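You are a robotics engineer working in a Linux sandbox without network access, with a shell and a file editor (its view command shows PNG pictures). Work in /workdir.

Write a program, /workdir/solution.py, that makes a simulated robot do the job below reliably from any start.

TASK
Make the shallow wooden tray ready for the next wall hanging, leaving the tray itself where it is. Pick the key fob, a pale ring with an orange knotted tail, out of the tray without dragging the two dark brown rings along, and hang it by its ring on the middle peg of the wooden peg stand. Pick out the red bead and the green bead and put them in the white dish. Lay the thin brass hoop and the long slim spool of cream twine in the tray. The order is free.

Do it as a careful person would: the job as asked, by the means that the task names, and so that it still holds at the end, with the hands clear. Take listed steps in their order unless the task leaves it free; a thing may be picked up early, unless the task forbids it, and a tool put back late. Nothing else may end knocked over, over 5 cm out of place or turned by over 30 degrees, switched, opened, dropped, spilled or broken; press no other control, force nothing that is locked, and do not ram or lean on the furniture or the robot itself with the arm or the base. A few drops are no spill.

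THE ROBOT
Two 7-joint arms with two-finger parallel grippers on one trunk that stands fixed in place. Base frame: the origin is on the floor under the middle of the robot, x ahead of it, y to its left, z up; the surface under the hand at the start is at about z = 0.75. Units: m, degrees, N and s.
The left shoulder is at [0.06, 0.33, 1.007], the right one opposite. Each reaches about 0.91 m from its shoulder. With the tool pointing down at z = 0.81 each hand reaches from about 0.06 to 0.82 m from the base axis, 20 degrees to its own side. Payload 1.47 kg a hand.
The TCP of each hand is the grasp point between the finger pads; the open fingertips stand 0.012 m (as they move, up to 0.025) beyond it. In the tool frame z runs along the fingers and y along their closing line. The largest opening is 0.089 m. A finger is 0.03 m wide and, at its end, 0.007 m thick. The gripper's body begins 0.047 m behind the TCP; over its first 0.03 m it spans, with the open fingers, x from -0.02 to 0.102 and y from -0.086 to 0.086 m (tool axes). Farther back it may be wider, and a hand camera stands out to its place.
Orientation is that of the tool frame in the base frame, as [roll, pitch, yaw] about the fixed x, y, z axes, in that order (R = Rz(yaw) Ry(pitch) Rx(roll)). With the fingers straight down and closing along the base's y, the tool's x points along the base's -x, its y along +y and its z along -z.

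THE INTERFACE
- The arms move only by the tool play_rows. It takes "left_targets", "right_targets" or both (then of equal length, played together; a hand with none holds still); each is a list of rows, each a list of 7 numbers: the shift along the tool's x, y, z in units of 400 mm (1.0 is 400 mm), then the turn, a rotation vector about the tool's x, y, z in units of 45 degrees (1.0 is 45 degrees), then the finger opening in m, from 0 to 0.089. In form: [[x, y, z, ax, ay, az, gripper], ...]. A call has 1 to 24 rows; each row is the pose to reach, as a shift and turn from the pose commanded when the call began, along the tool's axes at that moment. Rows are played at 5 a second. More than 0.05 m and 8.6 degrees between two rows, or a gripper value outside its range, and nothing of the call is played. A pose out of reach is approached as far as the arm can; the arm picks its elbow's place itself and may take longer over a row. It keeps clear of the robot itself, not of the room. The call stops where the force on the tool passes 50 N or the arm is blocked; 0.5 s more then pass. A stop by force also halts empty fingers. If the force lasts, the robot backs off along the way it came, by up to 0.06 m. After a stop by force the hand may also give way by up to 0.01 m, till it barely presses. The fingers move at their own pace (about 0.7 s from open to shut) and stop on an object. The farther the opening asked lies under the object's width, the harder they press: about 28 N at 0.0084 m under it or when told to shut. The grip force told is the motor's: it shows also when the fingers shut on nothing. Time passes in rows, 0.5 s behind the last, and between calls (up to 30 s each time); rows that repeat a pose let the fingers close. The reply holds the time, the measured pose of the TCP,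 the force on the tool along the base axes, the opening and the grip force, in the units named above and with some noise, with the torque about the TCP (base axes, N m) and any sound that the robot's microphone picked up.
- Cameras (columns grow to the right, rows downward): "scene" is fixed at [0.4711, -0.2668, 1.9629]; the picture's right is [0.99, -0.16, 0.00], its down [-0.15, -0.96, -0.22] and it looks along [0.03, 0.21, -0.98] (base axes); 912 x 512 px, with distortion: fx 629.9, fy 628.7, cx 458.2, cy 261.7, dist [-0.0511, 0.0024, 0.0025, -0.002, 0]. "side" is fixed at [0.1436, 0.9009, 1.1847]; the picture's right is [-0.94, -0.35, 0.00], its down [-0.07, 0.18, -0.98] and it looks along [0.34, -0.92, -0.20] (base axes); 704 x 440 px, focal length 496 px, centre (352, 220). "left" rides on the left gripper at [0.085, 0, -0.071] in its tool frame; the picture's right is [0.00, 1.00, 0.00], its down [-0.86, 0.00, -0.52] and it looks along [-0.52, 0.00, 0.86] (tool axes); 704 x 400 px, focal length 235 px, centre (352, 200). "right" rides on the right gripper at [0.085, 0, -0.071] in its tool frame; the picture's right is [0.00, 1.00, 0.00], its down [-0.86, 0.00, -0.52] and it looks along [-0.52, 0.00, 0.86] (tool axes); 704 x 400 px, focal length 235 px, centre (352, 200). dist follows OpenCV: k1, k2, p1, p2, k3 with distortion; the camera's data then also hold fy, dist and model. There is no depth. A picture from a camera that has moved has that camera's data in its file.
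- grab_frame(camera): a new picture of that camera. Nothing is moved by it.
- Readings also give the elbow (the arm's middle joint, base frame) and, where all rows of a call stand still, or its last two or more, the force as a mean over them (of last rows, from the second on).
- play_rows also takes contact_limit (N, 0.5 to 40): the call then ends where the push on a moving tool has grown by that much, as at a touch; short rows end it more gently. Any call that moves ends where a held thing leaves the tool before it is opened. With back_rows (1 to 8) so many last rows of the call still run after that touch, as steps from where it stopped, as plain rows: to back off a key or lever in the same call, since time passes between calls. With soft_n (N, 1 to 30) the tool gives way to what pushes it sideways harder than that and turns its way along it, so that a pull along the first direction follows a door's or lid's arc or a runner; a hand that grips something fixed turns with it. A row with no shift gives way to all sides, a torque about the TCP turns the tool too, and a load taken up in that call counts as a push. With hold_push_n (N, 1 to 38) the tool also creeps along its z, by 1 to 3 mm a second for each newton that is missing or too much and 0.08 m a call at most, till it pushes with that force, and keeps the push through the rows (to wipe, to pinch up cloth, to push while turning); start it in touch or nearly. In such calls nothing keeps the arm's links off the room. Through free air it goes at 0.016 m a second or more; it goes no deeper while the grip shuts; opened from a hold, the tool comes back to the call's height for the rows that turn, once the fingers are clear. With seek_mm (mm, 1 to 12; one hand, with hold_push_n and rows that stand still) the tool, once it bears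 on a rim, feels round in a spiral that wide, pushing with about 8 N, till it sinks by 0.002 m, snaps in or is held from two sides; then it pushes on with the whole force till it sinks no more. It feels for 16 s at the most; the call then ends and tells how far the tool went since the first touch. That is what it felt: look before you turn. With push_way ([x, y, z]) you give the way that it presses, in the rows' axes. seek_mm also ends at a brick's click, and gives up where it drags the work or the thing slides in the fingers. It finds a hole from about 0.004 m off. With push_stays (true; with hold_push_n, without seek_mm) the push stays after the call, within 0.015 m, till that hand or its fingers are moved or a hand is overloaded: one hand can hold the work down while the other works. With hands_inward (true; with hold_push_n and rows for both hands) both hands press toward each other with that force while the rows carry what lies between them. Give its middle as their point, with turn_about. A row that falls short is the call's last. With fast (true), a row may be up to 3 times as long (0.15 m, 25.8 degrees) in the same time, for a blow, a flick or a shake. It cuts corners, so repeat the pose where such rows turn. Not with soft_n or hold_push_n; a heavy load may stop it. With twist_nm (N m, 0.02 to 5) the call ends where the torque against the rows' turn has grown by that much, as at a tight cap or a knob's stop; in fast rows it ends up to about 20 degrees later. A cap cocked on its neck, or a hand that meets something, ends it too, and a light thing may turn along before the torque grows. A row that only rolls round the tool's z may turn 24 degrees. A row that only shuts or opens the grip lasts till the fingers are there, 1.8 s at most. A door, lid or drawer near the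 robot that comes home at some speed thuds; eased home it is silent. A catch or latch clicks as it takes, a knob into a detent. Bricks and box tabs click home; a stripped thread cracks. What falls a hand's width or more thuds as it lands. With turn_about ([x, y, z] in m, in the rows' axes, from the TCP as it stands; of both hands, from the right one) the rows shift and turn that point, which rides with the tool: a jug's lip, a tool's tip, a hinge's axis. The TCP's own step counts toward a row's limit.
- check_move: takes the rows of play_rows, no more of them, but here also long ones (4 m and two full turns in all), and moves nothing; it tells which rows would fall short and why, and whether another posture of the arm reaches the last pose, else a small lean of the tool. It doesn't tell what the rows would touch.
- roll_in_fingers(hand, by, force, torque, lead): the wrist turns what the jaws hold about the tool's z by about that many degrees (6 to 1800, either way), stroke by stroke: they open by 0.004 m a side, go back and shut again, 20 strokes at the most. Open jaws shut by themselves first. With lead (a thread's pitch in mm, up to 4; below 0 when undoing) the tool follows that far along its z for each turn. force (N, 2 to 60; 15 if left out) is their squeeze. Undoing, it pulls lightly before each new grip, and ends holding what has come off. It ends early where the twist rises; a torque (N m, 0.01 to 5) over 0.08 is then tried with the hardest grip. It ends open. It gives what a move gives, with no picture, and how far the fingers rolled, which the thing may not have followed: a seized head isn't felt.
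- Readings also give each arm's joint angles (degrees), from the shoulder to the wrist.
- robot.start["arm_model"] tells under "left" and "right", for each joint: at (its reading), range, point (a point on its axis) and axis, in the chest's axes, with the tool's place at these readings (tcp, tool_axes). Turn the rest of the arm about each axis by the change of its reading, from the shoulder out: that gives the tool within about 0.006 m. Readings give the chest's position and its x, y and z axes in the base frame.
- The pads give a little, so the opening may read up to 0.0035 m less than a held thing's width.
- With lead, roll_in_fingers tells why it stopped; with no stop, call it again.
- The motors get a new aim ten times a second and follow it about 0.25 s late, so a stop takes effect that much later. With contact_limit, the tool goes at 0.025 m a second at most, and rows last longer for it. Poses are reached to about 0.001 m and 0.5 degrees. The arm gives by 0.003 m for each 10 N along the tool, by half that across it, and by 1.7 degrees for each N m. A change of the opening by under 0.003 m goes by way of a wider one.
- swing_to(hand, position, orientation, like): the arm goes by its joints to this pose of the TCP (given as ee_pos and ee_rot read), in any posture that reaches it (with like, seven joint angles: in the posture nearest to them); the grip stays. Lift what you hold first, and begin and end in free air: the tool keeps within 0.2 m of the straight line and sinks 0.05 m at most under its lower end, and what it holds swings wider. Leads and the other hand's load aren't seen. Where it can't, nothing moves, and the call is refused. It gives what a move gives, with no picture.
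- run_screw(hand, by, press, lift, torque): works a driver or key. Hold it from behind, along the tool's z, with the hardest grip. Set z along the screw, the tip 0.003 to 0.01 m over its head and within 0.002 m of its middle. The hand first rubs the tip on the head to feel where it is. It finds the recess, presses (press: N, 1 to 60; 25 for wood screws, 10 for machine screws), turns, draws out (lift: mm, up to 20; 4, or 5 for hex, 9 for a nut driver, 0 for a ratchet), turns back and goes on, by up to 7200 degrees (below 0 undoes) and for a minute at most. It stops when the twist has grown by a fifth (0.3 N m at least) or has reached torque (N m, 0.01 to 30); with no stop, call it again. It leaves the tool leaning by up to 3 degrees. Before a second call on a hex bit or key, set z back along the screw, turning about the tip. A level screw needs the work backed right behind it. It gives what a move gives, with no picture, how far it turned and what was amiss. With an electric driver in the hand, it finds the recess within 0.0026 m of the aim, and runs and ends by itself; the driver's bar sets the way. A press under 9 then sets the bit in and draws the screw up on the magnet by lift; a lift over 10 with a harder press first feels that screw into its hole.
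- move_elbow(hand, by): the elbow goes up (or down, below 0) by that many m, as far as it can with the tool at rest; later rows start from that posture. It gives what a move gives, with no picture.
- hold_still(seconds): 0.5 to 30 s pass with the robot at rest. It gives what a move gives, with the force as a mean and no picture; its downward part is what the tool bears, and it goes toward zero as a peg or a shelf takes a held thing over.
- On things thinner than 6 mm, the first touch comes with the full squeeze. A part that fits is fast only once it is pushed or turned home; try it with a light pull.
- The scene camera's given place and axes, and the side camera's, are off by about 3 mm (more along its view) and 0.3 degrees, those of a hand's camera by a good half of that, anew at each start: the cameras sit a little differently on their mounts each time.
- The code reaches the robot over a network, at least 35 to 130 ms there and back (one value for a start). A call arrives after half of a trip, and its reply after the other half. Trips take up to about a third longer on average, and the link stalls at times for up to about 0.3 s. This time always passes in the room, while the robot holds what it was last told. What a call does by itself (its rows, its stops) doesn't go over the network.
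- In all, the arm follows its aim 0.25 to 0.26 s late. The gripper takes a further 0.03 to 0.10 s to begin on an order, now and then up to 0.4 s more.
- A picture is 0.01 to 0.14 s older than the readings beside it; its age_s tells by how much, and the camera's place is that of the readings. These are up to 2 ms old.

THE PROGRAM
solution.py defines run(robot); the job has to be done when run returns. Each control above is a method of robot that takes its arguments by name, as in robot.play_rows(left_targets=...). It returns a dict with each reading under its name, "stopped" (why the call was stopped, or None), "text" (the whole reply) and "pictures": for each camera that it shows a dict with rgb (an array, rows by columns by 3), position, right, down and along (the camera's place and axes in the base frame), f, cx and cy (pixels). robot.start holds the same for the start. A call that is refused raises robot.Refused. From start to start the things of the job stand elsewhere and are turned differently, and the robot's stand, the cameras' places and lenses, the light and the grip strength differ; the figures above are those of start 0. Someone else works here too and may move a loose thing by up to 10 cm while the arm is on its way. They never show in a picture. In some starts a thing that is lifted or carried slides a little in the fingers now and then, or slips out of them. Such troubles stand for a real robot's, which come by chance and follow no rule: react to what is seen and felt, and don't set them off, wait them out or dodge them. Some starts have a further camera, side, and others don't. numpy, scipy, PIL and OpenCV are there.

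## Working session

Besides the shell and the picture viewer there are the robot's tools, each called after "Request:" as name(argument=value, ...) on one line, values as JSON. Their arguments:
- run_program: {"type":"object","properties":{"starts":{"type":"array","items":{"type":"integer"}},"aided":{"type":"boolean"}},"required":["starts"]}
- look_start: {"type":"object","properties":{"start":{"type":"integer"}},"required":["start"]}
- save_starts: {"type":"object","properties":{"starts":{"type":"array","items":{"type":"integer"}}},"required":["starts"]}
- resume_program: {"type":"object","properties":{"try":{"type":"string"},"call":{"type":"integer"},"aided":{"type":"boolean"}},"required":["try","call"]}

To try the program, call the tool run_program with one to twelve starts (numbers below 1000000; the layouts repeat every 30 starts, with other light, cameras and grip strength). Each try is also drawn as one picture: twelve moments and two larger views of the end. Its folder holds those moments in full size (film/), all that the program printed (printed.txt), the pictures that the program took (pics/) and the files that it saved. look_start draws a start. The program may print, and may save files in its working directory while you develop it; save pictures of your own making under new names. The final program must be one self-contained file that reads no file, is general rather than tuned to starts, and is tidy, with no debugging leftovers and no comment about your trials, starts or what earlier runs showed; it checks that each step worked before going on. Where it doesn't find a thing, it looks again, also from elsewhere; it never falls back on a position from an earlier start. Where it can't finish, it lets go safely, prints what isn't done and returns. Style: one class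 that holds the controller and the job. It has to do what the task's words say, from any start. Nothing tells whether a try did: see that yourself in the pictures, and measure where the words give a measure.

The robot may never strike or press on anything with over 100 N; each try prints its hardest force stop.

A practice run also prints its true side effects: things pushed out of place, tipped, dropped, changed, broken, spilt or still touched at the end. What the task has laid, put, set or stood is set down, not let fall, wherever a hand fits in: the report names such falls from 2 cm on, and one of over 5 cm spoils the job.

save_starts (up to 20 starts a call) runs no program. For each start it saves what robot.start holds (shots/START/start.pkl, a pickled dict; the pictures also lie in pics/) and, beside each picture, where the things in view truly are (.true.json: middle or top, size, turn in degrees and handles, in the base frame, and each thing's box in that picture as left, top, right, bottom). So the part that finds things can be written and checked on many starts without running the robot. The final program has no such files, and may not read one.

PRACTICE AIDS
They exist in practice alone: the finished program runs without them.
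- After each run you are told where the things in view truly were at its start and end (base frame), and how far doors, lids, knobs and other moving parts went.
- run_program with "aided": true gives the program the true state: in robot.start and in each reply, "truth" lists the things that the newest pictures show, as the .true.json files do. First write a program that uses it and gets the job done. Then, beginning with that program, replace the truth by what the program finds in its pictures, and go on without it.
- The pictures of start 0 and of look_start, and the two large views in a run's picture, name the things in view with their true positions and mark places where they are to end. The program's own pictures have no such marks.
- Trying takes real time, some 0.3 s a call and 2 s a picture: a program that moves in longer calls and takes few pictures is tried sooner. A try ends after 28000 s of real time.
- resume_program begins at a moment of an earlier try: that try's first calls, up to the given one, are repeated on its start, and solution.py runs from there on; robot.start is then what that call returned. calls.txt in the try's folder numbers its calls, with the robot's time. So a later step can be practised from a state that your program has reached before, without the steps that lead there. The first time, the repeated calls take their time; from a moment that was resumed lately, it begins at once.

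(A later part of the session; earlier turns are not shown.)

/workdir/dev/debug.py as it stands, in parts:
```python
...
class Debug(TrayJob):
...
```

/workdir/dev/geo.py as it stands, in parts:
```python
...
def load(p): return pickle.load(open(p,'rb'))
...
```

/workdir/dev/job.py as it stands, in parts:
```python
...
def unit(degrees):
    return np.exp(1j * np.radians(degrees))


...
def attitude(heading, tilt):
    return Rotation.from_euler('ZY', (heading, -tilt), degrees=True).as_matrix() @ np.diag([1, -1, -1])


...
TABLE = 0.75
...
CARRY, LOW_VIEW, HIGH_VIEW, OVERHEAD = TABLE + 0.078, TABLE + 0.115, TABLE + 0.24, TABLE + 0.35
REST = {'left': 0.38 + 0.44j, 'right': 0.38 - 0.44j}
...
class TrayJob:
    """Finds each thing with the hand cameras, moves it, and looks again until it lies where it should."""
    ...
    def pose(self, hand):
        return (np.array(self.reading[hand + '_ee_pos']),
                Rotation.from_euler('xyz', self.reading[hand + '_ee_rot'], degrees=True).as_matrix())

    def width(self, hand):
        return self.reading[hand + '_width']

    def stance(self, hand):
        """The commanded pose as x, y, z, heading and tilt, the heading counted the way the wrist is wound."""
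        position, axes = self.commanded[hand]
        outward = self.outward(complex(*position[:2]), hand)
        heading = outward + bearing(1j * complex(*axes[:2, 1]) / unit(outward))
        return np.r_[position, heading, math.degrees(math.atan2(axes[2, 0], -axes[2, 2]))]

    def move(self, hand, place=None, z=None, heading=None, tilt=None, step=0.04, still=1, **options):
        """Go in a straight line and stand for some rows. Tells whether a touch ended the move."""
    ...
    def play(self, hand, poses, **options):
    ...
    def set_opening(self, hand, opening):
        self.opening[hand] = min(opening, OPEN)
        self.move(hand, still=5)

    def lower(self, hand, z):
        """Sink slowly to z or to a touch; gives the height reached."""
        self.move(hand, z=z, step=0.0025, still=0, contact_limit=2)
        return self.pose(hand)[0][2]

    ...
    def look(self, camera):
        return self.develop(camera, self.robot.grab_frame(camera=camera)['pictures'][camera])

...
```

Request:
run_program(starts=[1,2,3,4], aided=true)

```text
start 1: the program ran to its end; ended at 33 s after 19 calls; force stops 0; side effects: none; picture: runs/011_start1/film.png
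truly, at the start (base frame, m): knotted key fob middle [0.328, -0.038, 0.761], turned 4.0 degrees; middle peg top [0.725, -0.13, 1.138], turned -90.0 degrees; wooden bead middle [0.401, -0.003, 0.767], turned -86.0 degrees; bead dish middle [0.56, -0.03, 0.767], turned 90.0 degrees; wooden bead middle [0.405, -0.068, 0.767], turned -86.0 degrees; brass hoop middle [0.418, -0.328, 0.752], turned -94.0 degrees; ring tray top [0.36, 0.004, 0.755], turned -86.0 degrees; twine spool middle [0.714, 0.32, 0.77], turned -124.0 degrees; ring tray middle [0.36, 0.004, 0.763], turned -86.0 degrees; small wooden ring middle [0.315, 0.081, 0.761], turned -86.0 degrees; large wooden ring middle [0.39, 0.081, 0.761], turned -86.0 degrees
truly, at the end (base frame, m): knotted key fob middle [0.328, -0.038, 0.761], turned 4.0 degrees; middle peg top [0.725, -0.13, 1.138], turned -90.0 degrees; wooden bead middle [0.401, -0.003, 0.767], turned -86.0 degrees; bead dish middle [0.56, -0.03, 0.767], turned 90.0 degrees; wooden bead middle [0.405, -0.068, 0.767], turned -86.0 degrees; brass hoop middle [0.418, -0.333, 0.752], turned -98.0 degrees; ring tray top [0.36, 0.004, 0.755], turned -86.0 degrees; twine spool middle [0.714, 0.32, 0.77], turned -124.0 degrees; ring tray middle [0.36, 0.004, 0.763], turned -86.0 degrees; small wooden ring middle [0.315, 0.081, 0.761], turned -86.0 degrees; large wooden ring middle [0.39, 0.081, 0.761], turned -86.0 degrees; wooden bead middle [0.584, -0.062, 0.766], turned 90.0 degrees; wooden bead middle [0.56, -0.03, 0.766], turned 90.0 degrees; wooden bead middle [0.522, -0.018, 0.766], turned 90.0 degrees; peg stand middle [0.75, -0.13, 0.952], turned -90.0 degrees; wooden bead middle [0.56, 0.01, 0.766], turned 90.0 degrees
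     [0.418, -0.328, 0.752] -94.0 0 0.1 0.0887
grip 0 5 0 0 [ 0.4202 -0.3872  0.7753] 0.0071 28.1 [-0.7, -0.2, 5.1]
   SLIP in leg 0 [ 0.4182 -0.3872  0.7848] stopped in row 4 (right hand): the held thing left the tool;
     [0.419, -0.33, 0.752] -97.0 0 22.7 0.0
grip 8 5 0 0 [ 0.427  -0.3892  0.7748] 0.0041 26.7 [-0.7, 0.4, 4.6]
   SLIP in leg 0 [ 0.4261 -0.3893  0.7897] stopped in row 4 (right hand): the held thing left the tool;

start 2: the program ran to its end; ended at 54 s after 24 calls; force stops 0; side effects: none; picture: runs/011_start2/film.png
truly, at the start (base frame, m): knotted key fob middle [0.323, 0.063, 0.761], turned 0.0 degrees; middle peg top [0.725, -0.13, 1.138], turned -90.0 degrees; wooden bead middle [0.398, 0.093, 0.767], turned -90.0 degrees; bead dish middle [0.56, -0.03, 0.767], turned 90.0 degrees; wooden bead middle [0.398, 0.028, 0.767], turned -90.0 degrees; brass hoop middle [0.329, -0.338, 0.752], turned -113.0 degrees; ring tray top [0.358, 0.103, 0.755], turned -90.0 degrees; twine spool middle [0.714, 0.32, 0.77], turned -124.0 degrees; ring tray middle [0.358, 0.103, 0.763], turned -90.0 degrees; small wooden ring middle [0.318, 0.183, 0.761], turned -90.0 degrees; large wooden ring middle [0.393, 0.178, 0.761], turned -90.0 degrees
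truly, at the end (base frame, m): knotted key fob middle [0.323, 0.063, 0.761], turned 0.0 degrees; middle peg top [0.725, -0.13, 1.138], turned -90.0 degrees; wooden bead middle [0.398, 0.093, 0.767], turned -90.0 degrees; bead dish middle [0.56, -0.03, 0.767], turned 90.0 degrees; wooden bead middle [0.398, 0.028, 0.767], turned -90.0 degrees; brass hoop middle [0.412, -0.247, 0.752], turned -100.0 degrees; ring tray top [0.358, 0.103, 0.755], turned -90.0 degrees; twine spool middle [0.714, 0.32, 0.77], turned -124.0 degrees; ring tray middle [0.358, 0.103, 0.763], turned -90.0 degrees; small wooden ring middle [0.318, 0.183, 0.761], turned -90.0 degrees; large wooden ring middle [0.393, 0.178, 0.761], turned -90.0 degrees; wooden bead middle [0.584, -0.062, 0.766], turned 90.0 degrees; wooden bead middle [0.522, -0.018, 0.766], turned 90.0 degrees; wooden bead middle [0.56, -0.03, 0.766], turned 90.0 degrees; wooden bead middle [0.56, 0.01, 0.766], turned 90.0 degrees; peg stand middle [0.75, -0.13, 0.952], turned -90.0 degrees
     [0.329, -0.338, 0.752] -113.0 0 0.0 0.0887
grip 0 5 0 0 [ 0.3304 -0.3977  0.775 ] 0.0071 27.6 [0.3, 0.4, 2.4]
   lifted 0.0071 27.9
   leg 0.0071
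   SLIP in leg 1 [ 0.4208 -0.4457  0.7896] stopped in row 16 (right hand): the held thing left the tool
     [0.418, -0.371, 0.752] -106.0 0 22.8 0.0
grip 8 5 0 0 [ 0.4259 -0.429   0.7749] 0.0077 27.5 [0.5, 0.1, 2.7]
   lifted 0.0077 28.2
   leg 0.0077
   leg 0.0077
   SLIP in leg 2 [ 0.4214 -0.2991  0.79  ] stopped in row 20 (right hand): the held thing left the tool

start 3: the program ran to its end; ended at 52 s after 26 calls; force stops 0; side effects: none; picture: runs/011_start3/film.png
truly, at the start (base frame, m): knotted key fob middle [0.455, 0.06, 0.761], turned -180.0 degrees; middle peg top [0.775, -0.18, 1.138], turned -90.0 degrees; wooden bead middle [0.38, 0.03, 0.767], turned 90.0 degrees; bead dish middle [0.61, -0.08, 0.767], turned 90.0 degrees; wooden bead middle [0.38, 0.095, 0.767], turned 90.0 degrees; brass hoop middle [0.385, -0.264, 0.752], turned -66.0 degrees; ring tray top [0.42, 0.02, 0.755], turned 90.0 degrees; twine spool middle [0.764, 0.27, 0.77], turned -124.0 degrees; ring tray middle [0.42, 0.02, 0.763], turned 90.0 degrees; small wooden ring middle [0.46, -0.06, 0.761], turned 90.0 degrees; large wooden ring middle [0.385, -0.055, 0.761], turned 90.0 degrees
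truly, at the end (base frame, m): knotted key fob middle [0.455, 0.06, 0.761], turned -180.0 degrees; middle peg top [0.775, -0.18, 1.138], turned -90.0 degrees; wooden bead middle [0.38, 0.03, 0.767], turned 90.0 degrees; bead dish middle [0.61, -0.08, 0.767], turned 90.0 degrees; wooden bead middle [0.38, 0.095, 0.767], turned 90.0 degrees; brass hoop middle [0.413, -0.245, 0.752], turned -66.0 degrees; ring tray top [0.42, 0.02, 0.755], turned 90.0 degrees; twine spool middle [0.764, 0.27, 0.77], turned -124.0 degrees; ring tray middle [0.42, 0.02, 0.763], turned 90.0 degrees; small wooden ring middle [0.46, -0.06, 0.761], turned 90.0 degrees; large wooden ring middle [0.385, -0.055, 0.761], turned 90.0 degrees; wooden bead middle [0.572, -0.067, 0.766], turned 90.0 degrees; wooden bead middle [0.634, -0.112, 0.766], turned 90.0 degrees; wooden bead middle [0.61, -0.08, 0.766], turned 90.0 degrees; wooden bead middle [0.61, -0.04, 0.766], turned 90.0 degrees; peg stand middle [0.8, -0.18, 0.952], turned -90.0 degrees
     [0.385, -0.264, 0.752] -66.0 0 0.0 0.0888
grip 0 5 0 0 [ 0.3853 -0.3229  0.7752] 0.007 27.9 [-0.4, -0.5, 2.2]
   lifted 0.007 27.7
   leg 0.007
   leg 0.007
   leg 0.007
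     [0.419, -0.244, 0.766] -66.0 1 27.9 0.007
   HELD
     [0.42, -0.243, 0.752] -66.0 0 0.0 0.0152
grip 8 5 0 0 [ 0.4291 -0.3017  0.7748] 0.0039 26.0 [-1.1, -1.0, 4.5]
   lifted 0.0039 25.8
   SLIP in leg 0 [ 0.4196 -0.3221  0.7893] stopped in row 11 (right hand): the held thing left the tool

start 4: the program ran to its end; ended at 59 s after 27 calls; force stops 0; side effects: none; picture: runs/011_start4/film.png
truly, at the start (base frame, m): knotted key fob middle [0.355, 0.11, 0.761], turned 180.0 degrees; middle peg top [0.675, -0.13, 1.138], turned -90.0 degrees; wooden bead middle [0.28, 0.08, 0.767], turned 90.0 degrees; bead dish middle [0.51, -0.03, 0.767], turned 90.0 degrees; wooden bead middle [0.28, 0.145, 0.767], turned 90.0 degrees; brass hoop middle [0.389, -0.274, 0.752], turned 122.0 degrees; ring tray top [0.32, 0.07, 0.755], turned 90.0 degrees; twine spool middle [0.664, 0.32, 0.77], turned -124.0 degrees; ring tray middle [0.32, 0.07, 0.763], turned 90.0 degrees; small wooden ring middle [0.36, -0.01, 0.761], turned 90.0 degrees; large wooden ring middle [0.285, -0.005, 0.761], turned 90.0 degrees
truly, at the end (base frame, m): knotted key fob middle [0.355, 0.11, 0.761], turned 180.0 degrees; middle peg top [0.675, -0.13, 1.138], turned -90.0 degrees; wooden bead middle [0.28, 0.08, 0.767], turned 90.0 degrees; bead dish middle [0.51, -0.03, 0.767], turned 90.0 degrees; wooden bead middle [0.28, 0.145, 0.767], turned 90.0 degrees; brass hoop middle [0.412, -0.244, 0.752], turned 123.0 degrees; ring tray top [0.32, 0.07, 0.755], turned 90.0 degrees; twine spool middle [0.664, 0.32, 0.77], turned -124.0 degrees; ring tray middle [0.32, 0.07, 0.763], turned 90.0 degrees; small wooden ring middle [0.36, -0.01, 0.761], turned 90.0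 degrees; large wooden ring middle [0.285, -0.005, 0.761], turned 90.0 degrees; wooden bead middle [0.534, -0.062, 0.766], turned 90.0 degrees; wooden bead middle [0.51, -0.03, 0.766], turned 90.0 degrees; wooden bead middle [0.472, -0.018, 0.766], turned 90.0 degrees; wooden bead middle [0.51, 0.01, 0.766], turned 90.0 degrees; peg stand middle [0.7, -0.13, 0.952], turned -90.0 degrees
     [0.389, -0.274, 0.752] 122.0 0 0.0 0.0887
grip 0 5 0 0 [ 0.3903 -0.3334  0.775 ] 0.0081 28.2 [-0.6, -2.9, 3.9]
   lifted 0.0081 27.7
   leg 0.0081
   SLIP in leg 1 [ 0.4212 -0.4433  0.7908] stopped in row 16 (right hand): the held thing left the tool
     [0.416, -0.367, 0.752] 124.0 0 22.6 0.0
grip 8 5 0 0 [ 0.4249 -0.4262  0.7751] 0.0078 28.1 [1.5, -0.6, 3.5]
   lifted 0.0078 28.3
   leg 0.0078
   leg 0.0078
   leg 0.0078
     [0.412, -0.244, 0.767] 123.0 1 28.6 0.0078
   HELD
```

```bash
cd /workdir; cat > dev/exp3.py <<'EOF'


def run(robot):
    J = Debug(robot)
    h = J.hand = 'right'
    J.play = lambda *a, **k: TrayJob.play(J, *a, **k)
    def show(tag=''):
        p = J.look('right')
        t = [t for t in p['truth'] if t['name'] == 'brass hoop'][0]
        print('    ', tag, J.reading['t'], J.pose(h)[0], t['centre'], t['yaw'], t.get('tilt'), J.reading['right_grip_force'], J.width(h))
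        return complex(*t['centre'][:2])
    J.note_truth = lambda *a: 0
    J.move(h, REST[h], OVERHEAD, 0, 15)
    J.move(h, 0.4 - 0.3j, 0.9, 0, 0)
    for heading, press, slide, shut in [(0, 5, 0, 0)]:
        c = show()
        g = c - (0.059j + slide) * unit(heading)
        J.opening[h] = 0.02
        J.move(h, g, 0.82, heading, 0)
        J.move(h, g, 0.795, heading, 0, step=0.012)
        J.lower(h, 0.767)
        J.move(h, still=4, hold_push_n=press)
        J.opening[h] = shut
        J.move(h, still=5)
        show('gripped')
        n = 0
        try:
            J.move(h, z=0.79, step=0.006)
            show('lifted')
            J.robot.hold_still(seconds=20)
            show('rested')
            for n in range(14):
                J.move(h, 0.42 - (0.3j if n % 2 else 0.45j), step=0.028, still=2)
                show(f'leg {n}')
            J.lower(h, 0.767)
            J.set_opening(h, 0.015)
            J.move(h, z=0.82, step=0.012)
            print('   HELD')
        except RuntimeError as e:
            print('   SLIP in leg', n, J.pose(h)[0], str(e)[:60])
            J.move(h, z=0.82, step=0.012)
EOF
cat dev/job.py dev/debug.py dev/exp3.py > solution.py
```

```text
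(no output)
```

Request:
run_program(starts=[2,4], aided=true)

```text
start 2: the program ran to its end; ended at 21 s after 12 calls; force stops 0; side effects: none; picture: runs/012_start2/film.png
truly, at the start (base frame, m): knotted key fob middle [0.323, 0.063, 0.761], turned 0.0 degrees; middle peg top [0.725, -0.13, 1.138], turned -90.0 degrees; wooden bead middle [0.398, 0.093, 0.767], turned -90.0 degrees; bead dish middle [0.56, -0.03, 0.767], turned 90.0 degrees; wooden bead middle [0.398, 0.028, 0.767], turned -90.0 degrees; brass hoop middle [0.329, -0.338, 0.752], turned -113.0 degrees; ring tray top [0.358, 0.103, 0.755], turned -90.0 degrees; twine spool middle [0.714, 0.32, 0.77], turned -124.0 degrees; ring tray middle [0.358, 0.103, 0.763], turned -90.0 degrees; small wooden ring middle [0.318, 0.183, 0.761], turned -90.0 degrees; large wooden ring middle [0.393, 0.178, 0.761], turned -90.0 degrees
truly, at the end (base frame, m): knotted key fob middle [0.323, 0.063, 0.761], turned 0.0 degrees; middle peg top [0.725, -0.13, 1.138], turned -90.0 degrees; wooden bead middle [0.398, 0.093, 0.767], turned -90.0 degrees; bead dish middle [0.56, -0.03, 0.767], turned 90.0 degrees; wooden bead middle [0.398, 0.028, 0.767], turned -90.0 degrees; brass hoop middle [0.328, -0.341, 0.752], turned -111.0 degrees; ring tray top [0.358, 0.103, 0.755], turned -90.0 degrees; twine spool middle [0.714, 0.32, 0.77], turned -124.0 degrees; ring tray middle [0.358, 0.103, 0.763], turned -90.0 degrees; small wooden ring middle [0.318, 0.183, 0.761], turned -90.0 degrees; large wooden ring middle [0.393, 0.178, 0.761], turned -90.0 degrees; wooden bead middle [0.584, -0.062, 0.766], turned 90.0 degrees; wooden bead middle [0.522, -0.018, 0.766], turned 90.0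 degrees; wooden bead middle [0.56, -0.03, 0.766], turned 90.0 degrees
  pic 1 right
      9.1 [ 0.3993 -0.2983  0.8991] [0.329, -0.338, 0.752] -113.0 0 0.0 0.0887
  pic 2 right
     gripped 17.8 [ 0.3301 -0.3973  0.7749] [0.33, -0.34, 0.752] -113.0 0 27.2 0.0072
   SLIP in leg 0 [ 0.3293 -0.3976  0.7861] stopped in row 4 (right hand): the held thing left the tool;

start 4: the program ran to its end; ended at 66 s after 34 calls; force stops 0; side effects: none; picture: runs/012_start4/film.png
truly, at the start (base frame, m): knotted key fob middle [0.355, 0.11, 0.761], turned 180.0 degrees; middle peg top [0.675, -0.13, 1.138], turned -90.0 degrees; wooden bead middle [0.28, 0.08, 0.767], turned 90.0 degrees; bead dish middle [0.51, -0.03, 0.767], turned 90.0 degrees; wooden bead middle [0.28, 0.145, 0.767], turned 90.0 degrees; brass hoop middle [0.389, -0.274, 0.752], turned 122.0 degrees; ring tray top [0.32, 0.07, 0.755], turned 90.0 degrees; twine spool middle [0.664, 0.32, 0.77], turned -124.0 degrees; ring tray middle [0.32, 0.07, 0.763], turned 90.0 degrees; small wooden ring middle [0.36, -0.01, 0.761], turned 90.0 degrees; large wooden ring middle [0.285, -0.005, 0.761], turned 90.0 degrees
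truly, at the end (base frame, m): knotted key fob middle [0.355, 0.11, 0.761], turned 180.0 degrees; middle peg top [0.675, -0.13, 1.138], turned -90.0 degrees; wooden bead middle [0.28, 0.08, 0.767], turned 90.0 degrees; bead dish middle [0.51, -0.03, 0.767], turned 90.0 degrees; wooden bead middle [0.28, 0.145, 0.767], turned 90.0 degrees; brass hoop middle [0.42, -0.301, 0.752], turned 122.0 degrees; ring tray top [0.32, 0.07, 0.755], turned 90.0 degrees; twine spool middle [0.664, 0.32, 0.77], turned -124.0 degrees; ring tray middle [0.32, 0.07, 0.763], turned 90.0 degrees; small wooden ring middle [0.36, -0.01, 0.761], turned 90.0 degrees; large wooden ring middle [0.285, -0.005, 0.761], turned 90.0 degrees; wooden bead middle [0.534, -0.062, 0.766], turned 90.0 degrees; wooden bead middle [0.51, -0.03, 0.766], turned 90.0 degrees; wooden bead middle [0.472, -0.018, 0.766], turned 90.0 degrees; peg stand middle [0.7, -0.13, 0.952], turned -90.0 degrees; wooden bead middle [0.51, 0.01, 0.766], turned 90.0 degrees
  pic 1 right
      9.1 [ 0.4003 -0.2997  0.9002] [0.389, -0.274, 0.752] 122.0 0 0.0 0.0887
  pic 2 right
     gripped 18.3 [ 0.3895 -0.3333  0.775 ] [0.39, -0.276, 0.752] 121.0 0 28.2 0.0079
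  pic 3 right
     lifted 19.9 [ 0.39   -0.334   0.7885] [0.39, -0.277, 0.765] 121.0 0 28.0 0.0079
  pic 4 right
     rested 19.9 [ 0.39   -0.334   0.7885] [0.39, -0.277, 0.765] 121.0 0 28.0 0.0079
  pic 5 right
     leg 0 42.9 [ 0.4189 -0.4504  0.7891] [0.419, -0.393, 0.766] 121.0 0 27.1 0.0079
  pic 6 right
     leg 1 45.4 [ 0.4201 -0.2996  0.7894] [0.42, -0.243, 0.766] 121.0 0 27.7 0.0079
  pic 7 right
     leg 2 47.8 [ 0.4203 -0.4503  0.7886] [0.42, -0.394, 0.765] 121.0 0 27.3 0.0079
  pic 8 right
     leg 3 50.2 [ 0.4204 -0.3008  0.789 ] [0.42, -0.244, 0.765] 121.0 0 27.9 0.0079
  pic 9 right
     leg 4 52.6 [ 0.4201 -0.4497  0.7888] [0.42, -0.393, 0.765] 121.0 1 27.8 0.0079
  pic 10 right
     leg 5 55.0 [ 0.4199 -0.2985  0.7879] [0.42, -0.242, 0.764] 121.0 1 27.7 0.0079
  pic 11 right
     leg 6 57.4 [ 0.4199 -0.45    0.7884] [0.42, -0.393, 0.765] 121.0 1 27.6 0.0079
  pic 12 right
     leg 7 59.8 [ 0.42   -0.3     0.7896] [0.42, -0.243, 0.766] 121.0 1 28.1 0.0079
  pic 13 right
     leg 8 62.2 [ 0.4203 -0.4504  0.7893] [0.42, -0.394, 0.766] 121.0 1 27.7 0.0079
   SLIP in leg 9 [ 0.4207 -0.3343  0.7894] stopped in row 6 (right hand): the held thing left the tool;
```

```bash
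cd /workdir/dev; cat > t10.py <<'EOF'
import pickle, cv2, numpy as np, glob
ims=[cv2.imdecode(pickle.load(open(f,'rb'))['png'],1) for f in sorted(glob.glob('../runs/012_start4/v*.pkl'))]
cv2.imwrite('m2.png', cv2.resize(ims[2],None,fx=2,fy=2,interpolation=cv2.INTER_CUBIC))
crops=[cv2.resize(im[170:270,310:410],None,fx=3.5,fy=3.5,interpolation=cv2.INTER_CUBIC) for im in ims[1:13]]
cv2.imwrite('m1.png', np.vstack([np.hstack(crops[i:i+4]) for i in (0,4,8)]))
EOF
python3 t10.py
```

```text
(no output)
```

View /workdir/dev/m2.png

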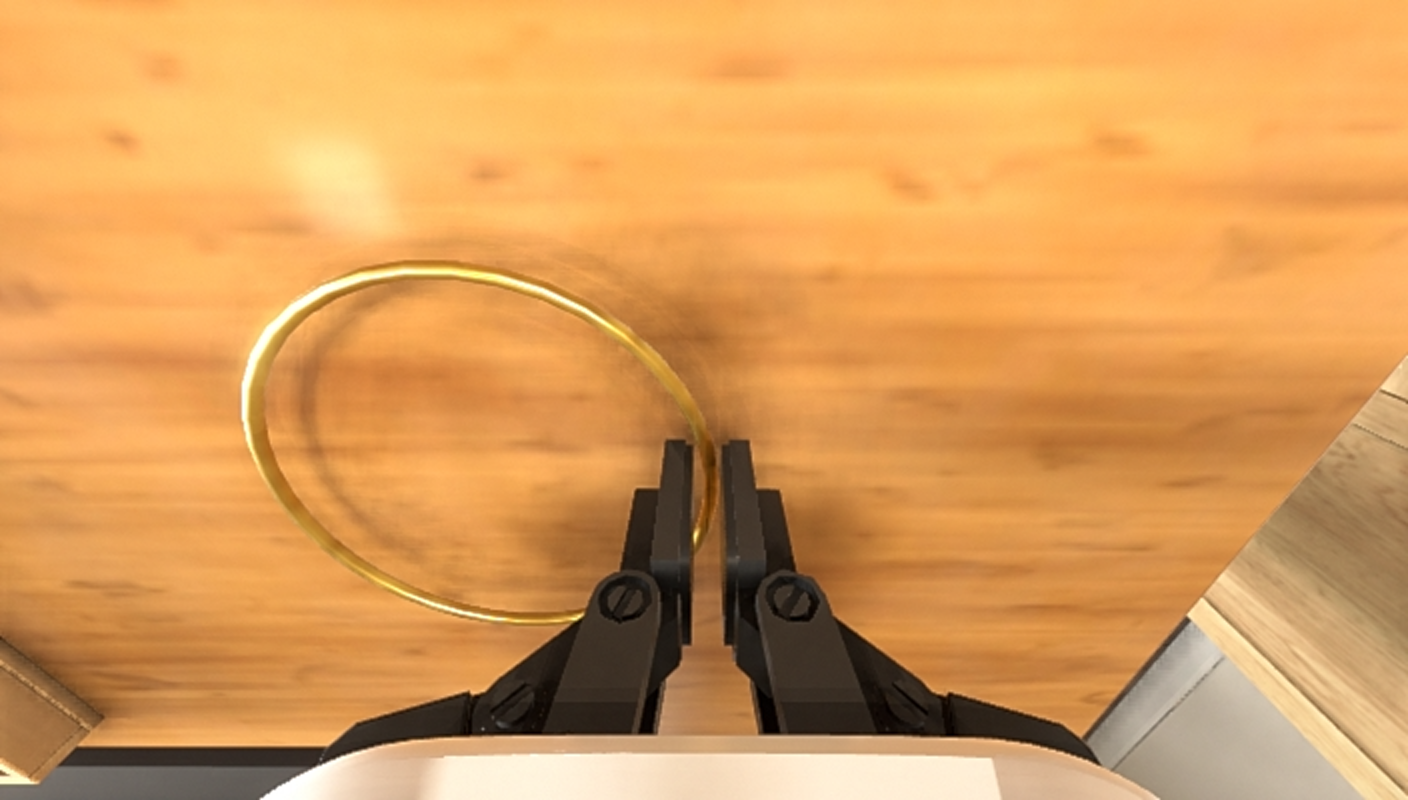

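View /workdir/dev/m1.png

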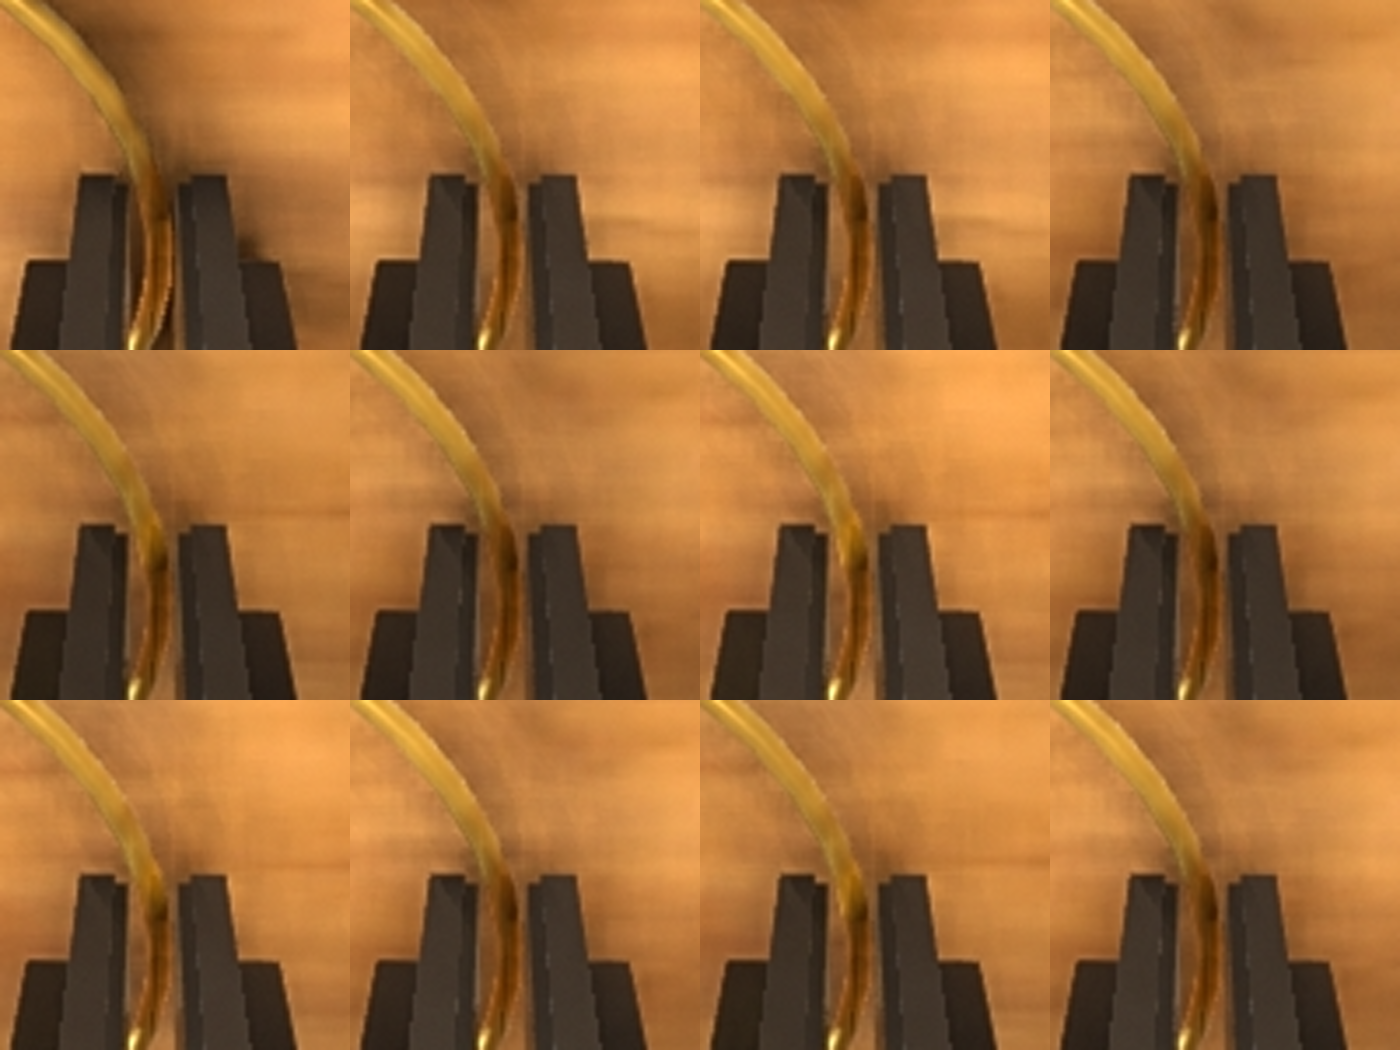

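```bash
cd /workdir; cat > dev/exp4.py <<'EOF'


def run(robot):
    J = Debug(robot)
    h = J.hand = 'right'
    J.play = lambda *a, **k: TrayJob.play(J, *a, **k)
    def show():
        p = J.robot.grab_frame(camera='right')
        t = [t for t in p['truth'] if t['name'] == 'brass hoop'][0]
        return complex(*t['centre'][:2])
    J.move(h, REST[h], OVERHEAD, 0, 15)
    J.move(h, 0.4 - 0.3j, 0.9, 0, 0)
    for k, (press, shut, tilt) in enumerate(TRIALS):
        heading = (k * 7) % 20 - 10
        c = show()
        g = c - 0.059j * unit(heading)
        J.opening[h] = 0.02
        J.move(h, g, 0.82, heading, tilt)
        J.move(h, g, 0.785, step=0.012)
        n = -2
        try:
            J.lower(h, 0.767)
            J.move(h, still=8, hold_push_n=press)
            z0, f0 = J.pose(h)[0][2], J.reading['right_force'][2]
            J.opening[h] = shut
            J.commanded[h] = J.commanded[h][0] - (0, 0, 0), J.commanded[h][1]
            J.move(h, still=5)
            print('press', press, 'shut', shut, 'tilt', tilt, 'z', z0, f0, J.pose(h)[0][2], J.reading['right_force'][2], 'w', J.width(h), J.reading['right_grip_force'], end=' ')
            n = -1
            J.move(h, z=0.79, step=0.006)
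            t0 = J.reading['t']
            for n in range(5):
                ys = np.r_[np.linspace(J.stance(h)[1], -0.3, 9)[1:], np.linspace(-0.3, -0.45, 7)[1:], np.linspace(-0.45, -0.3, 7)[1:]]
                J.play(h, [(np.array([np.interp(k, (0, 7), (J.stance(h)[0], 0.42)), y, 0.79]), attitude(heading, tilt)) for k, y in enumerate(ys)])
            J.lower(h, 0.767)
            J.set_opening(h, 0.015)
            print('   HELD')
        except RuntimeError as e:
            print('   SLIP in leg', n, str(e)[:60])
        J.move(h, z=0.82, step=0.012)
TRIALS = [(15, 0, 0), (25, 0, 0), (35, 0, 0), (25, 0.004, 0)] * 2
EOF
cat dev/job.py dev/debug.py dev/exp4.py > solution.py
```

```text
(no output)
```

Request:
run_program(starts=[1,2,3], aided=true)

```text
start 1: the program crashed; ended at 18 s after 10 calls; force stops 1, the hardest at 50 N; side effects: none; picture: runs/013_start1/film.png
truly, at the start (base frame, m): knotted key fob middle [0.328, -0.038, 0.761], turned 4.0 degrees; middle peg top [0.725, -0.13, 1.138], turned -90.0 degrees; wooden bead middle [0.401, -0.003, 0.767], turned -86.0 degrees; bead dish middle [0.56, -0.03, 0.767], turned 90.0 degrees; wooden bead middle [0.405, -0.068, 0.767], turned -86.0 degrees; brass hoop middle [0.418, -0.328, 0.752], turned -94.0 degrees; ring tray top [0.36, 0.004, 0.755], turned -86.0 degrees; twine spool middle [0.714, 0.32, 0.77], turned -124.0 degrees; ring tray middle [0.36, 0.004, 0.763], turned -86.0 degrees; small wooden ring middle [0.315, 0.081, 0.761], turned -86.0 degrees; large wooden ring middle [0.39, 0.081, 0.761], turned -86.0 degrees
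truly, at the end (base frame, m): knotted key fob middle [0.328, -0.038, 0.761], turned 4.0 degrees; middle peg top [0.725, -0.13, 1.138], turned -90.0 degrees; wooden bead middle [0.401, -0.003, 0.767], turned -86.0 degrees; bead dish middle [0.56, -0.03, 0.767], turned 90.0 degrees; wooden bead middle [0.405, -0.068, 0.767], turned -86.0 degrees; brass hoop middle [0.421, -0.332, 0.752], turned -97.0 degrees; ring tray top [0.36, 0.004, 0.755], turned -86.0 degrees; twine spool middle [0.714, 0.32, 0.77], turned -124.0 degrees; ring tray middle [0.36, 0.004, 0.763], turned -86.0 degrees; small wooden ring middle [0.315, 0.081, 0.761], turned -86.0 degrees; large wooden ring middle [0.39, 0.081, 0.761], turned -86.0 degrees; wooden bead middle [0.584, -0.062, 0.766], turned 90.0 degrees; wooden bead middle [0.522, -0.018, 0.766], turned 90.0 degrees; wooden bead middle [0.56, -0.03, 0.766], turned 90.0 degrees; wooden bead middle [0.56, 0.01, 0.766], turned 90.0 degrees; peg stand middle [0.75, -0.13, 0.952], turned -90.0 degrees
   SLIP in leg -2 stopped in row 2 (right hand): the force on the tool passed 
Traceback (most recent call last):
  File "solution.py", line 996, in run
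    J.move(h, z=0.82, step=0.012)
    ~~~~~~^^^^^^^^^^^^^^^^^^^^^^^
  File "solution.py", line 446, in move
    if self.play(hand, way[first:first + 22], **options):
       ~~~~~~~~~^^^^^^^^^^^^^^^^^^^^^^^^^^^^^^^^^^^^^^^^
  File "solution.py", line 962, in <lambda>
    J.play = lambda *a, **k: TrayJob.play(J, *a, **k)
                             ~~~~~~~~~~~~^^^^^^^^^^^^
  File "solution.py", line 468, in play
    raise RuntimeError(stop)
RuntimeError: stopped in row 3 (right hand): the held thing left the tool; the commanded pose is now the measured one

start 2: the program crashed; ended at 29 s after 18 calls; force stops 1, the hardest at 50 N; side effects: none; picture: runs/013_start2/film.png
truly, at the start (base frame, m): knotted key fob middle [0.323, 0.063, 0.761], turned 0.0 degrees; middle peg top [0.725, -0.13, 1.138], turned -90.0 degrees; wooden bead middle [0.398, 0.093, 0.767], turned -90.0 degrees; bead dish middle [0.56, -0.03, 0.767], turned 90.0 degrees; wooden bead middle [0.398, 0.028, 0.767], turned -90.0 degrees; brass hoop middle [0.329, -0.338, 0.752], turned -113.0 degrees; ring tray top [0.358, 0.103, 0.755], turned -90.0 degrees; twine spool middle [0.714, 0.32, 0.77], turned -124.0 degrees; ring tray middle [0.358, 0.103, 0.763], turned -90.0 degrees; small wooden ring middle [0.318, 0.183, 0.761], turned -90.0 degrees; large wooden ring middle [0.393, 0.178, 0.761], turned -90.0 degrees
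truly, at the end (base frame, m): knotted key fob middle [0.323, 0.063, 0.761], turned 0.0 degrees; middle peg top [0.725, -0.13, 1.138], turned -90.0 degrees; wooden bead middle [0.398, 0.093, 0.767], turned -90.0 degrees; bead dish middle [0.56, -0.03, 0.767], turned 90.0 degrees; wooden bead middle [0.398, 0.028, 0.767], turned -90.0 degrees; brass hoop middle [0.331, -0.344, 0.752], turned -112.0 degrees; ring tray top [0.358, 0.103, 0.755], turned -90.0 degrees; twine spool middle [0.714, 0.32, 0.77], turned -124.0 degrees; ring tray middle [0.358, 0.103, 0.763], turned -90.0 degrees; small wooden ring middle [0.318, 0.183, 0.761], turned -90.0 degrees; large wooden ring middle [0.393, 0.178, 0.761], turned -90.0 degrees; wooden bead middle [0.584, -0.062, 0.766], turned 90.0 degrees; wooden bead middle [0.522, -0.018, 0.766], turned 90.0 degrees; wooden bead middle [0.56, -0.03, 0.766], turned 90.0 degrees
press 15 shut 0 tilt 0 z 0.775 14.9 0.7753 14.1 w 0.0041 26.1    SLIP in leg -1 stopped in row 4 (right hand): the held thing left the tool;
   SLIP in leg -2 stopped in row 2 (right hand): the force on the tool passed 
Traceback (most recent call last):
  File "solution.py", line 996, in run
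    J.move(h, z=0.82, step=0.012)
    ~~~~~~^^^^^^^^^^^^^^^^^^^^^^^
  File "solution.py", line 446, in move
    if self.play(hand, way[first:first + 22], **options):
       ~~~~~~~~~^^^^^^^^^^^^^^^^^^^^^^^^^^^^^^^^^^^^^^^^
  File "solution.py", line 962, in <lambda>
    J.play = lambda *a, **k: TrayJob.play(J, *a, **k)
                             ~~~~~~~~~~~~^^^^^^^^^^^^
  File "solution.py", line 468, in play
    raise RuntimeError(stop)
RuntimeError: stopped in row 4 (right hand): the held thing left the tool; the commanded pose is now the measured one

start 3: the program crashed; ended at 93 s after 40 calls; force stops 1, the hardest at 50 N; side effects: none; picture: runs/013_start3/film.png
truly, at the start (base frame, m): knotted key fob middle [0.455, 0.06, 0.761], turned -180.0 degrees; middle peg top [0.775, -0.18, 1.138], turned -90.0 degrees; wooden bead middle [0.38, 0.03, 0.767], turned 90.0 degrees; bead dish middle [0.61, -0.08, 0.767], turned 90.0 degrees; wooden bead middle [0.38, 0.095, 0.767], turned 90.0 degrees; brass hoop middle [0.385, -0.264, 0.752], turned -66.0 degrees; ring tray top [0.42, 0.02, 0.755], turned 90.0 degrees; twine spool middle [0.764, 0.27, 0.77], turned -124.0 degrees; ring tray middle [0.42, 0.02, 0.763], turned 90.0 degrees; small wooden ring middle [0.46, -0.06, 0.761], turned 90.0 degrees; large wooden ring middle [0.385, -0.055, 0.761], turned 90.0 degrees
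truly, at the end (base frame, m): knotted key fob middle [0.455, 0.06, 0.761], turned -180.0 degrees; middle peg top [0.775, -0.18, 1.138], turned -90.0 degrees; wooden bead middle [0.38, 0.03, 0.767], turned 90.0 degrees; bead dish middle [0.61, -0.08, 0.767], turned 90.0 degrees; wooden bead middle [0.38, 0.095, 0.767], turned 90.0 degrees; brass hoop middle [0.426, -0.246, 0.752], turned -71.0 degrees; ring tray top [0.42, 0.02, 0.755], turned 90.0 degrees; twine spool middle [0.764, 0.27, 0.77], turned -124.0 degrees; ring tray middle [0.42, 0.02, 0.763], turned 90.0 degrees; small wooden ring middle [0.46, -0.06, 0.761], turned 90.0 degrees; large wooden ring middle [0.385, -0.055, 0.761], turned 90.0 degrees; wooden bead middle [0.572, -0.067, 0.766], turned 90.0 degrees; wooden bead middle [0.634, -0.112, 0.766], turned 90.0 degrees; wooden bead middle [0.61, -0.08, 0.766], turned 90.0 degrees; wooden bead middle [0.61, -0.04, 0.766], turned 90.0 degrees; peg stand middle [0.8, -0.18, 0.952], turned -90.0 degrees
press 15 shut 0 tilt 0 z 0.7751 13.8 0.775 14.7 w 0.008 28.2    HELD
press 25 shut 0 tilt 0 z 0.7751 24.5 0.7749 21.9 w 0.0076 17.8    HELD
   SLIP in leg -2 stopped in row 1 (right hand): the force on the tool passed 
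Traceback (most recent call last):
  File "solution.py", line 996, in run
    J.move(h, z=0.82, step=0.012)
    ~~~~~~^^^^^^^^^^^^^^^^^^^^^^^
  File "solution.py", line 446, in move
    if self.play(hand, way[first:first + 22], **options):
       ~~~~~~~~~^^^^^^^^^^^^^^^^^^^^^^^^^^^^^^^^^^^^^^^^
  File "solution.py", line 962, in <lambda>
    J.play = lambda *a, **k: TrayJob.play(J, *a, **k)
                             ~~~~~~~~~~~~^^^^^^^^^^^^
  File "solution.py", line 468, in play
    raise RuntimeError(stop)
RuntimeError: stopped in row 3 (right hand): the held thing left the tool; the commanded pose is now the measured one
```

```bash
cd /workdir; cat > dev/exp4.py <<'EOF'


def run(robot):
    J = Debug(robot)
    h = J.hand = 'right'
    J.play = lambda *a, **k: TrayJob.play(J, *a, **k)
    def show(say=False):
        p = J.robot.grab_frame(camera='right')
        t = [t for t in p['truth'] if t['name'] == 'brass hoop'][0]
        if say: print(t['centre'], t.get('tilt'), J.pose(h)[0], J.width(h), end=' ')
        return complex(*t['centre'][:2])
    J.move(h, REST[h], OVERHEAD, 0, 15)
    J.move(h, 0.4 - 0.3j, 0.9, 0, 0)
    for k, (sink, shut, tilt) in enumerate(TRIALS):
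        heading = (k * 7) % 20 - 10
        c = show()
        s, co = math.sin(math.radians(tilt)), math.cos(math.radians(tilt))
        ahead = 0.025 * s - 0.015 * co * np.sign(tilt)
        g = c - (0.059j + ahead) * unit(heading)
        zc = TABLE + 0.025 * co + 0.015 * abs(s)
        J.opening[h] = 0.02
        J.move(h, g, 0.82, heading, tilt)
        J.move(h, g, zc + 0.01, step=0.012)
        n = -2
        try:
            z0 = J.lower(h, zc - 0.008)
            f0 = J.reading['right_force'][2]
            J.move(h, z=z0 - sink, still=2)
            f1 = J.reading['right_force'][2]
            J.opening[h] = shut
            J.move(h, still=5)
            print('sink', sink, 'shut', shut, 'tilt', tilt, 'z', round(z0 - zc, 4), f0, f1, J.reading['right_force'][2], 'w', J.width(h), J.reading['right_grip_force'], end=' ')
            n = -1
            J.move(h, z=zc + 0.015, step=0.006)
            for n in range(4):
                ys = np.r_[np.linspace(J.stance(h)[1], -0.3, 9)[1:], np.linspace(-0.3, -0.45, 7)[1:], np.linspace(-0.45, -0.3, 7)[1:]]
                J.play(h, [(np.array([np.interp(k, (0, 7), (J.stance(h)[0], 0.45)), y, zc + 0.015]), attitude(heading, tilt)) for k, y in enumerate(ys)])
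            show(True)
            J.lower(h, zc - 0.008)
            J.set_opening(h, 0.015)
            print('   HELD')
        except RuntimeError as e:
            print('   SLIP in leg', n, str(e)[:60])
        J.set_opening(h, 0.015)
        J.move(h, z=0.82, step=0.012)
TRIALS = [(0.001, 0, 10), (0.001, 0, 25), (0.001, 0, 40), (0.001, 0, 55)] * 2
EOF
cat dev/job.py dev/debug.py dev/exp4.py > solution.py
```

```text
(no output)
```

Request:
run_program(starts=[1,2], aided=true)

```text
start 1: the program ran to its end; ended at 170 s after 88 calls; force stops 0; side effects: none; picture: runs/014_start1/film.png
truly, at the start (base frame, m): knotted key fob middle [0.328, -0.038, 0.761], turned 4.0 degrees; middle peg top [0.725, -0.13, 1.138], turned -90.0 degrees; wooden bead middle [0.401, -0.003, 0.767], turned -86.0 degrees; bead dish middle [0.56, -0.03, 0.767], turned 90.0 degrees; wooden bead middle [0.405, -0.068, 0.767], turned -86.0 degrees; brass hoop middle [0.418, -0.328, 0.752], turned -94.0 degrees; ring tray top [0.36, 0.004, 0.755], turned -86.0 degrees; twine spool middle [0.714, 0.32, 0.77], turned -124.0 degrees; ring tray middle [0.36, 0.004, 0.763], turned -86.0 degrees; small wooden ring middle [0.315, 0.081, 0.761], turned -86.0 degrees; large wooden ring middle [0.39, 0.081, 0.761], turned -86.0 degrees
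truly, at the end (base frame, m): knotted key fob middle [0.328, -0.038, 0.761], turned 4.0 degrees; middle peg top [0.725, -0.13, 1.138], turned -90.0 degrees; wooden bead middle [0.401, -0.003, 0.767], turned -86.0 degrees; bead dish middle [0.56, -0.03, 0.767], turned 90.0 degrees; wooden bead middle [0.405, -0.068, 0.767], turned -86.0 degrees; brass hoop middle [0.457, -0.331, 0.752], turned -77.0 degrees; ring tray top [0.36, 0.004, 0.755], turned -86.0 degrees; twine spool middle [0.714, 0.32, 0.77], turned -124.0 degrees; ring tray middle [0.36, 0.004, 0.763], turned -86.0 degrees; small wooden ring middle [0.315, 0.081, 0.761], turned -86.0 degrees; large wooden ring middle [0.39, 0.081, 0.761], turned -86.0 degrees; wooden bead middle [0.584, -0.062, 0.766], turned 90.0 degrees; wooden bead middle [0.56, -0.03, 0.766], turned 90.0 degrees; wooden bead middle [0.522, -0.018, 0.766], turned 90.0 degrees; peg stand middle [0.75, -0.13, 0.952], turned -90.0 degrees; wooden bead middle [0.56, 0.01, 0.766], turned 90.0 degrees
sink 0.001 shut 0 tilt 10 z 0.0003 -0.3 6.8 8.5 w 0.0001 22.3    SLIP in leg -1 stopped in row 3 (right hand): the held thing left the tool;
sink 0.001 shut 0 tilt 25 z 0.0001 0.0 2.8 2.9 w 0.004 25.6    SLIP in leg 0 stopped in row 13 (right hand): the held thing left the tool
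sink 0.001 shut 0 tilt 40 z 0.0002 0.5 3.9 2.7 w 0.0037 25.5    SLIP in leg 1 stopped in row 20 (right hand): the held thing left the tool
sink 0.001 shut 0 tilt 55 z 0.0003 1.7 1.6 3.4 w 0.0044 26.0    SLIP in leg 3 stopped in row 13 (right hand): the held thing left the tool
sink 0.001 shut 0 tilt 10 z 0.0003 0.2 2.3 7.0 w 0.0001 22.1    SLIP in leg -1 stopped in row 4 (right hand): the held thing left the tool;
sink 0.001 shut 0 tilt 25 z 0.0002 1.0 4.4 6.4 w 0.0039 25.7    SLIP in leg 0 stopped in row 6 (right hand): the held thing left the tool;
sink 0.001 shut 0 tilt 40 z 0.0001 0.3 3.2 2.8 w 0.0041 25.7    SLIP in leg 1 stopped in row 20 (right hand): the held thing left the tool
sink 0.001 shut 0 tilt 55 z 0.0002 0.5 1.6 3.0 w 0.004 14.3    SLIP in leg 2 stopped in row 14 (right hand): the held thing left the tool

start 2: the program ran to its end; ended at 149 s after 85 calls; force stops 0; side effects: none; picture: runs/014_start2/film.png
truly, at the start (base frame, m): knotted key fob middle [0.323, 0.063, 0.761], turned 0.0 degrees; middle peg top [0.725, -0.13, 1.138], turned -90.0 degrees; wooden bead middle [0.398, 0.093, 0.767], turned -90.0 degrees; bead dish middle [0.56, -0.03, 0.767], turned 90.0 degrees; wooden bead middle [0.398, 0.028, 0.767], turned -90.0 degrees; brass hoop middle [0.329, -0.338, 0.752], turned -113.0 degrees; ring tray top [0.358, 0.103, 0.755], turned -90.0 degrees; twine spool middle [0.714, 0.32, 0.77], turned -124.0 degrees; ring tray middle [0.358, 0.103, 0.763], turned -90.0 degrees; small wooden ring middle [0.318, 0.183, 0.761], turned -90.0 degrees; large wooden ring middle [0.393, 0.178, 0.761], turned -90.0 degrees
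truly, at the end (base frame, m): knotted key fob middle [0.323, 0.063, 0.761], turned 0.0 degrees; middle peg top [0.725, -0.13, 1.138], turned -90.0 degrees; wooden bead middle [0.398, 0.093, 0.767], turned -90.0 degrees; bead dish middle [0.56, -0.03, 0.767], turned 90.0 degrees; wooden bead middle [0.398, 0.028, 0.767], turned -90.0 degrees; brass hoop middle [0.456, -0.27, 0.752], turned -107.0 degrees; ring tray top [0.358, 0.103, 0.755], turned -90.0 degrees; twine spool middle [0.714, 0.32, 0.77], turned -124.0 degrees; ring tray middle [0.358, 0.103, 0.763], turned -90.0 degrees; small wooden ring middle [0.318, 0.183, 0.761], turned -90.0 degrees; large wooden ring middle [0.393, 0.178, 0.761], turned -90.0 degrees; wooden bead middle [0.584, -0.062, 0.766], turned 90.0 degrees; wooden bead middle [0.56, -0.03, 0.766], turned 90.0 degrees; wooden bead middle [0.522, -0.018, 0.766], turned 90.0 degrees; peg stand middle [0.75, -0.13, 0.952], turned -90.0 degrees; wooden bead middle [0.56, 0.01, 0.766], turned 90.0 degrees
sink 0.001 shut 0 tilt 10 z 0.0003 1.4 2.3 3.4 w 0.0037 25.3    SLIP in leg 0 stopped in row 9 (right hand): the held thing left the tool;
sink 0.001 shut 0 tilt 25 z 0.0003 0.3 6.7 2.6 w 0.0041 25.8    SLIP in leg 0 stopped in row 17 (right hand): the held thing left the tool
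sink 0.001 shut 0 tilt 40 z 0.0001 0.2 3.6 2.5 w 0.004 24.8    SLIP in leg 1 stopped in row 17 (right hand): the held thing left the tool
sink 0.001 shut 0 tilt 55 z 0.0002 0.2 3.0 2.2 w 0.0042 26.2    SLIP in leg 1 stopped in row 20 (right hand): the held thing left the tool
sink 0.001 shut 0 tilt 10 z 0.0004 1.2 3.0 9.3 w 0.0 22.0    SLIP in leg -1 stopped in row 4 (right hand): the held thing left the tool;
sink 0.001 shut 0 tilt 25 z 0.0003 0.7 3.7 3.0 w 0.004 25.5    SLIP in leg -1 stopped in row 3 (right hand): the held thing left the tool;
sink 0.001 shut 0 tilt 40 z 0.0002 0.9 2.6 1.8 w 0.004 25.8    SLIP in leg 0 stopped in row 13 (right hand): the held thing left the tool
sink 0.001 shut 0 tilt 55 z 0.0003 1.3 3.5 1.9 w 0.0041 25.3    SLIP in leg 2 stopped in row 12 (right hand): the held thing left the tool
```

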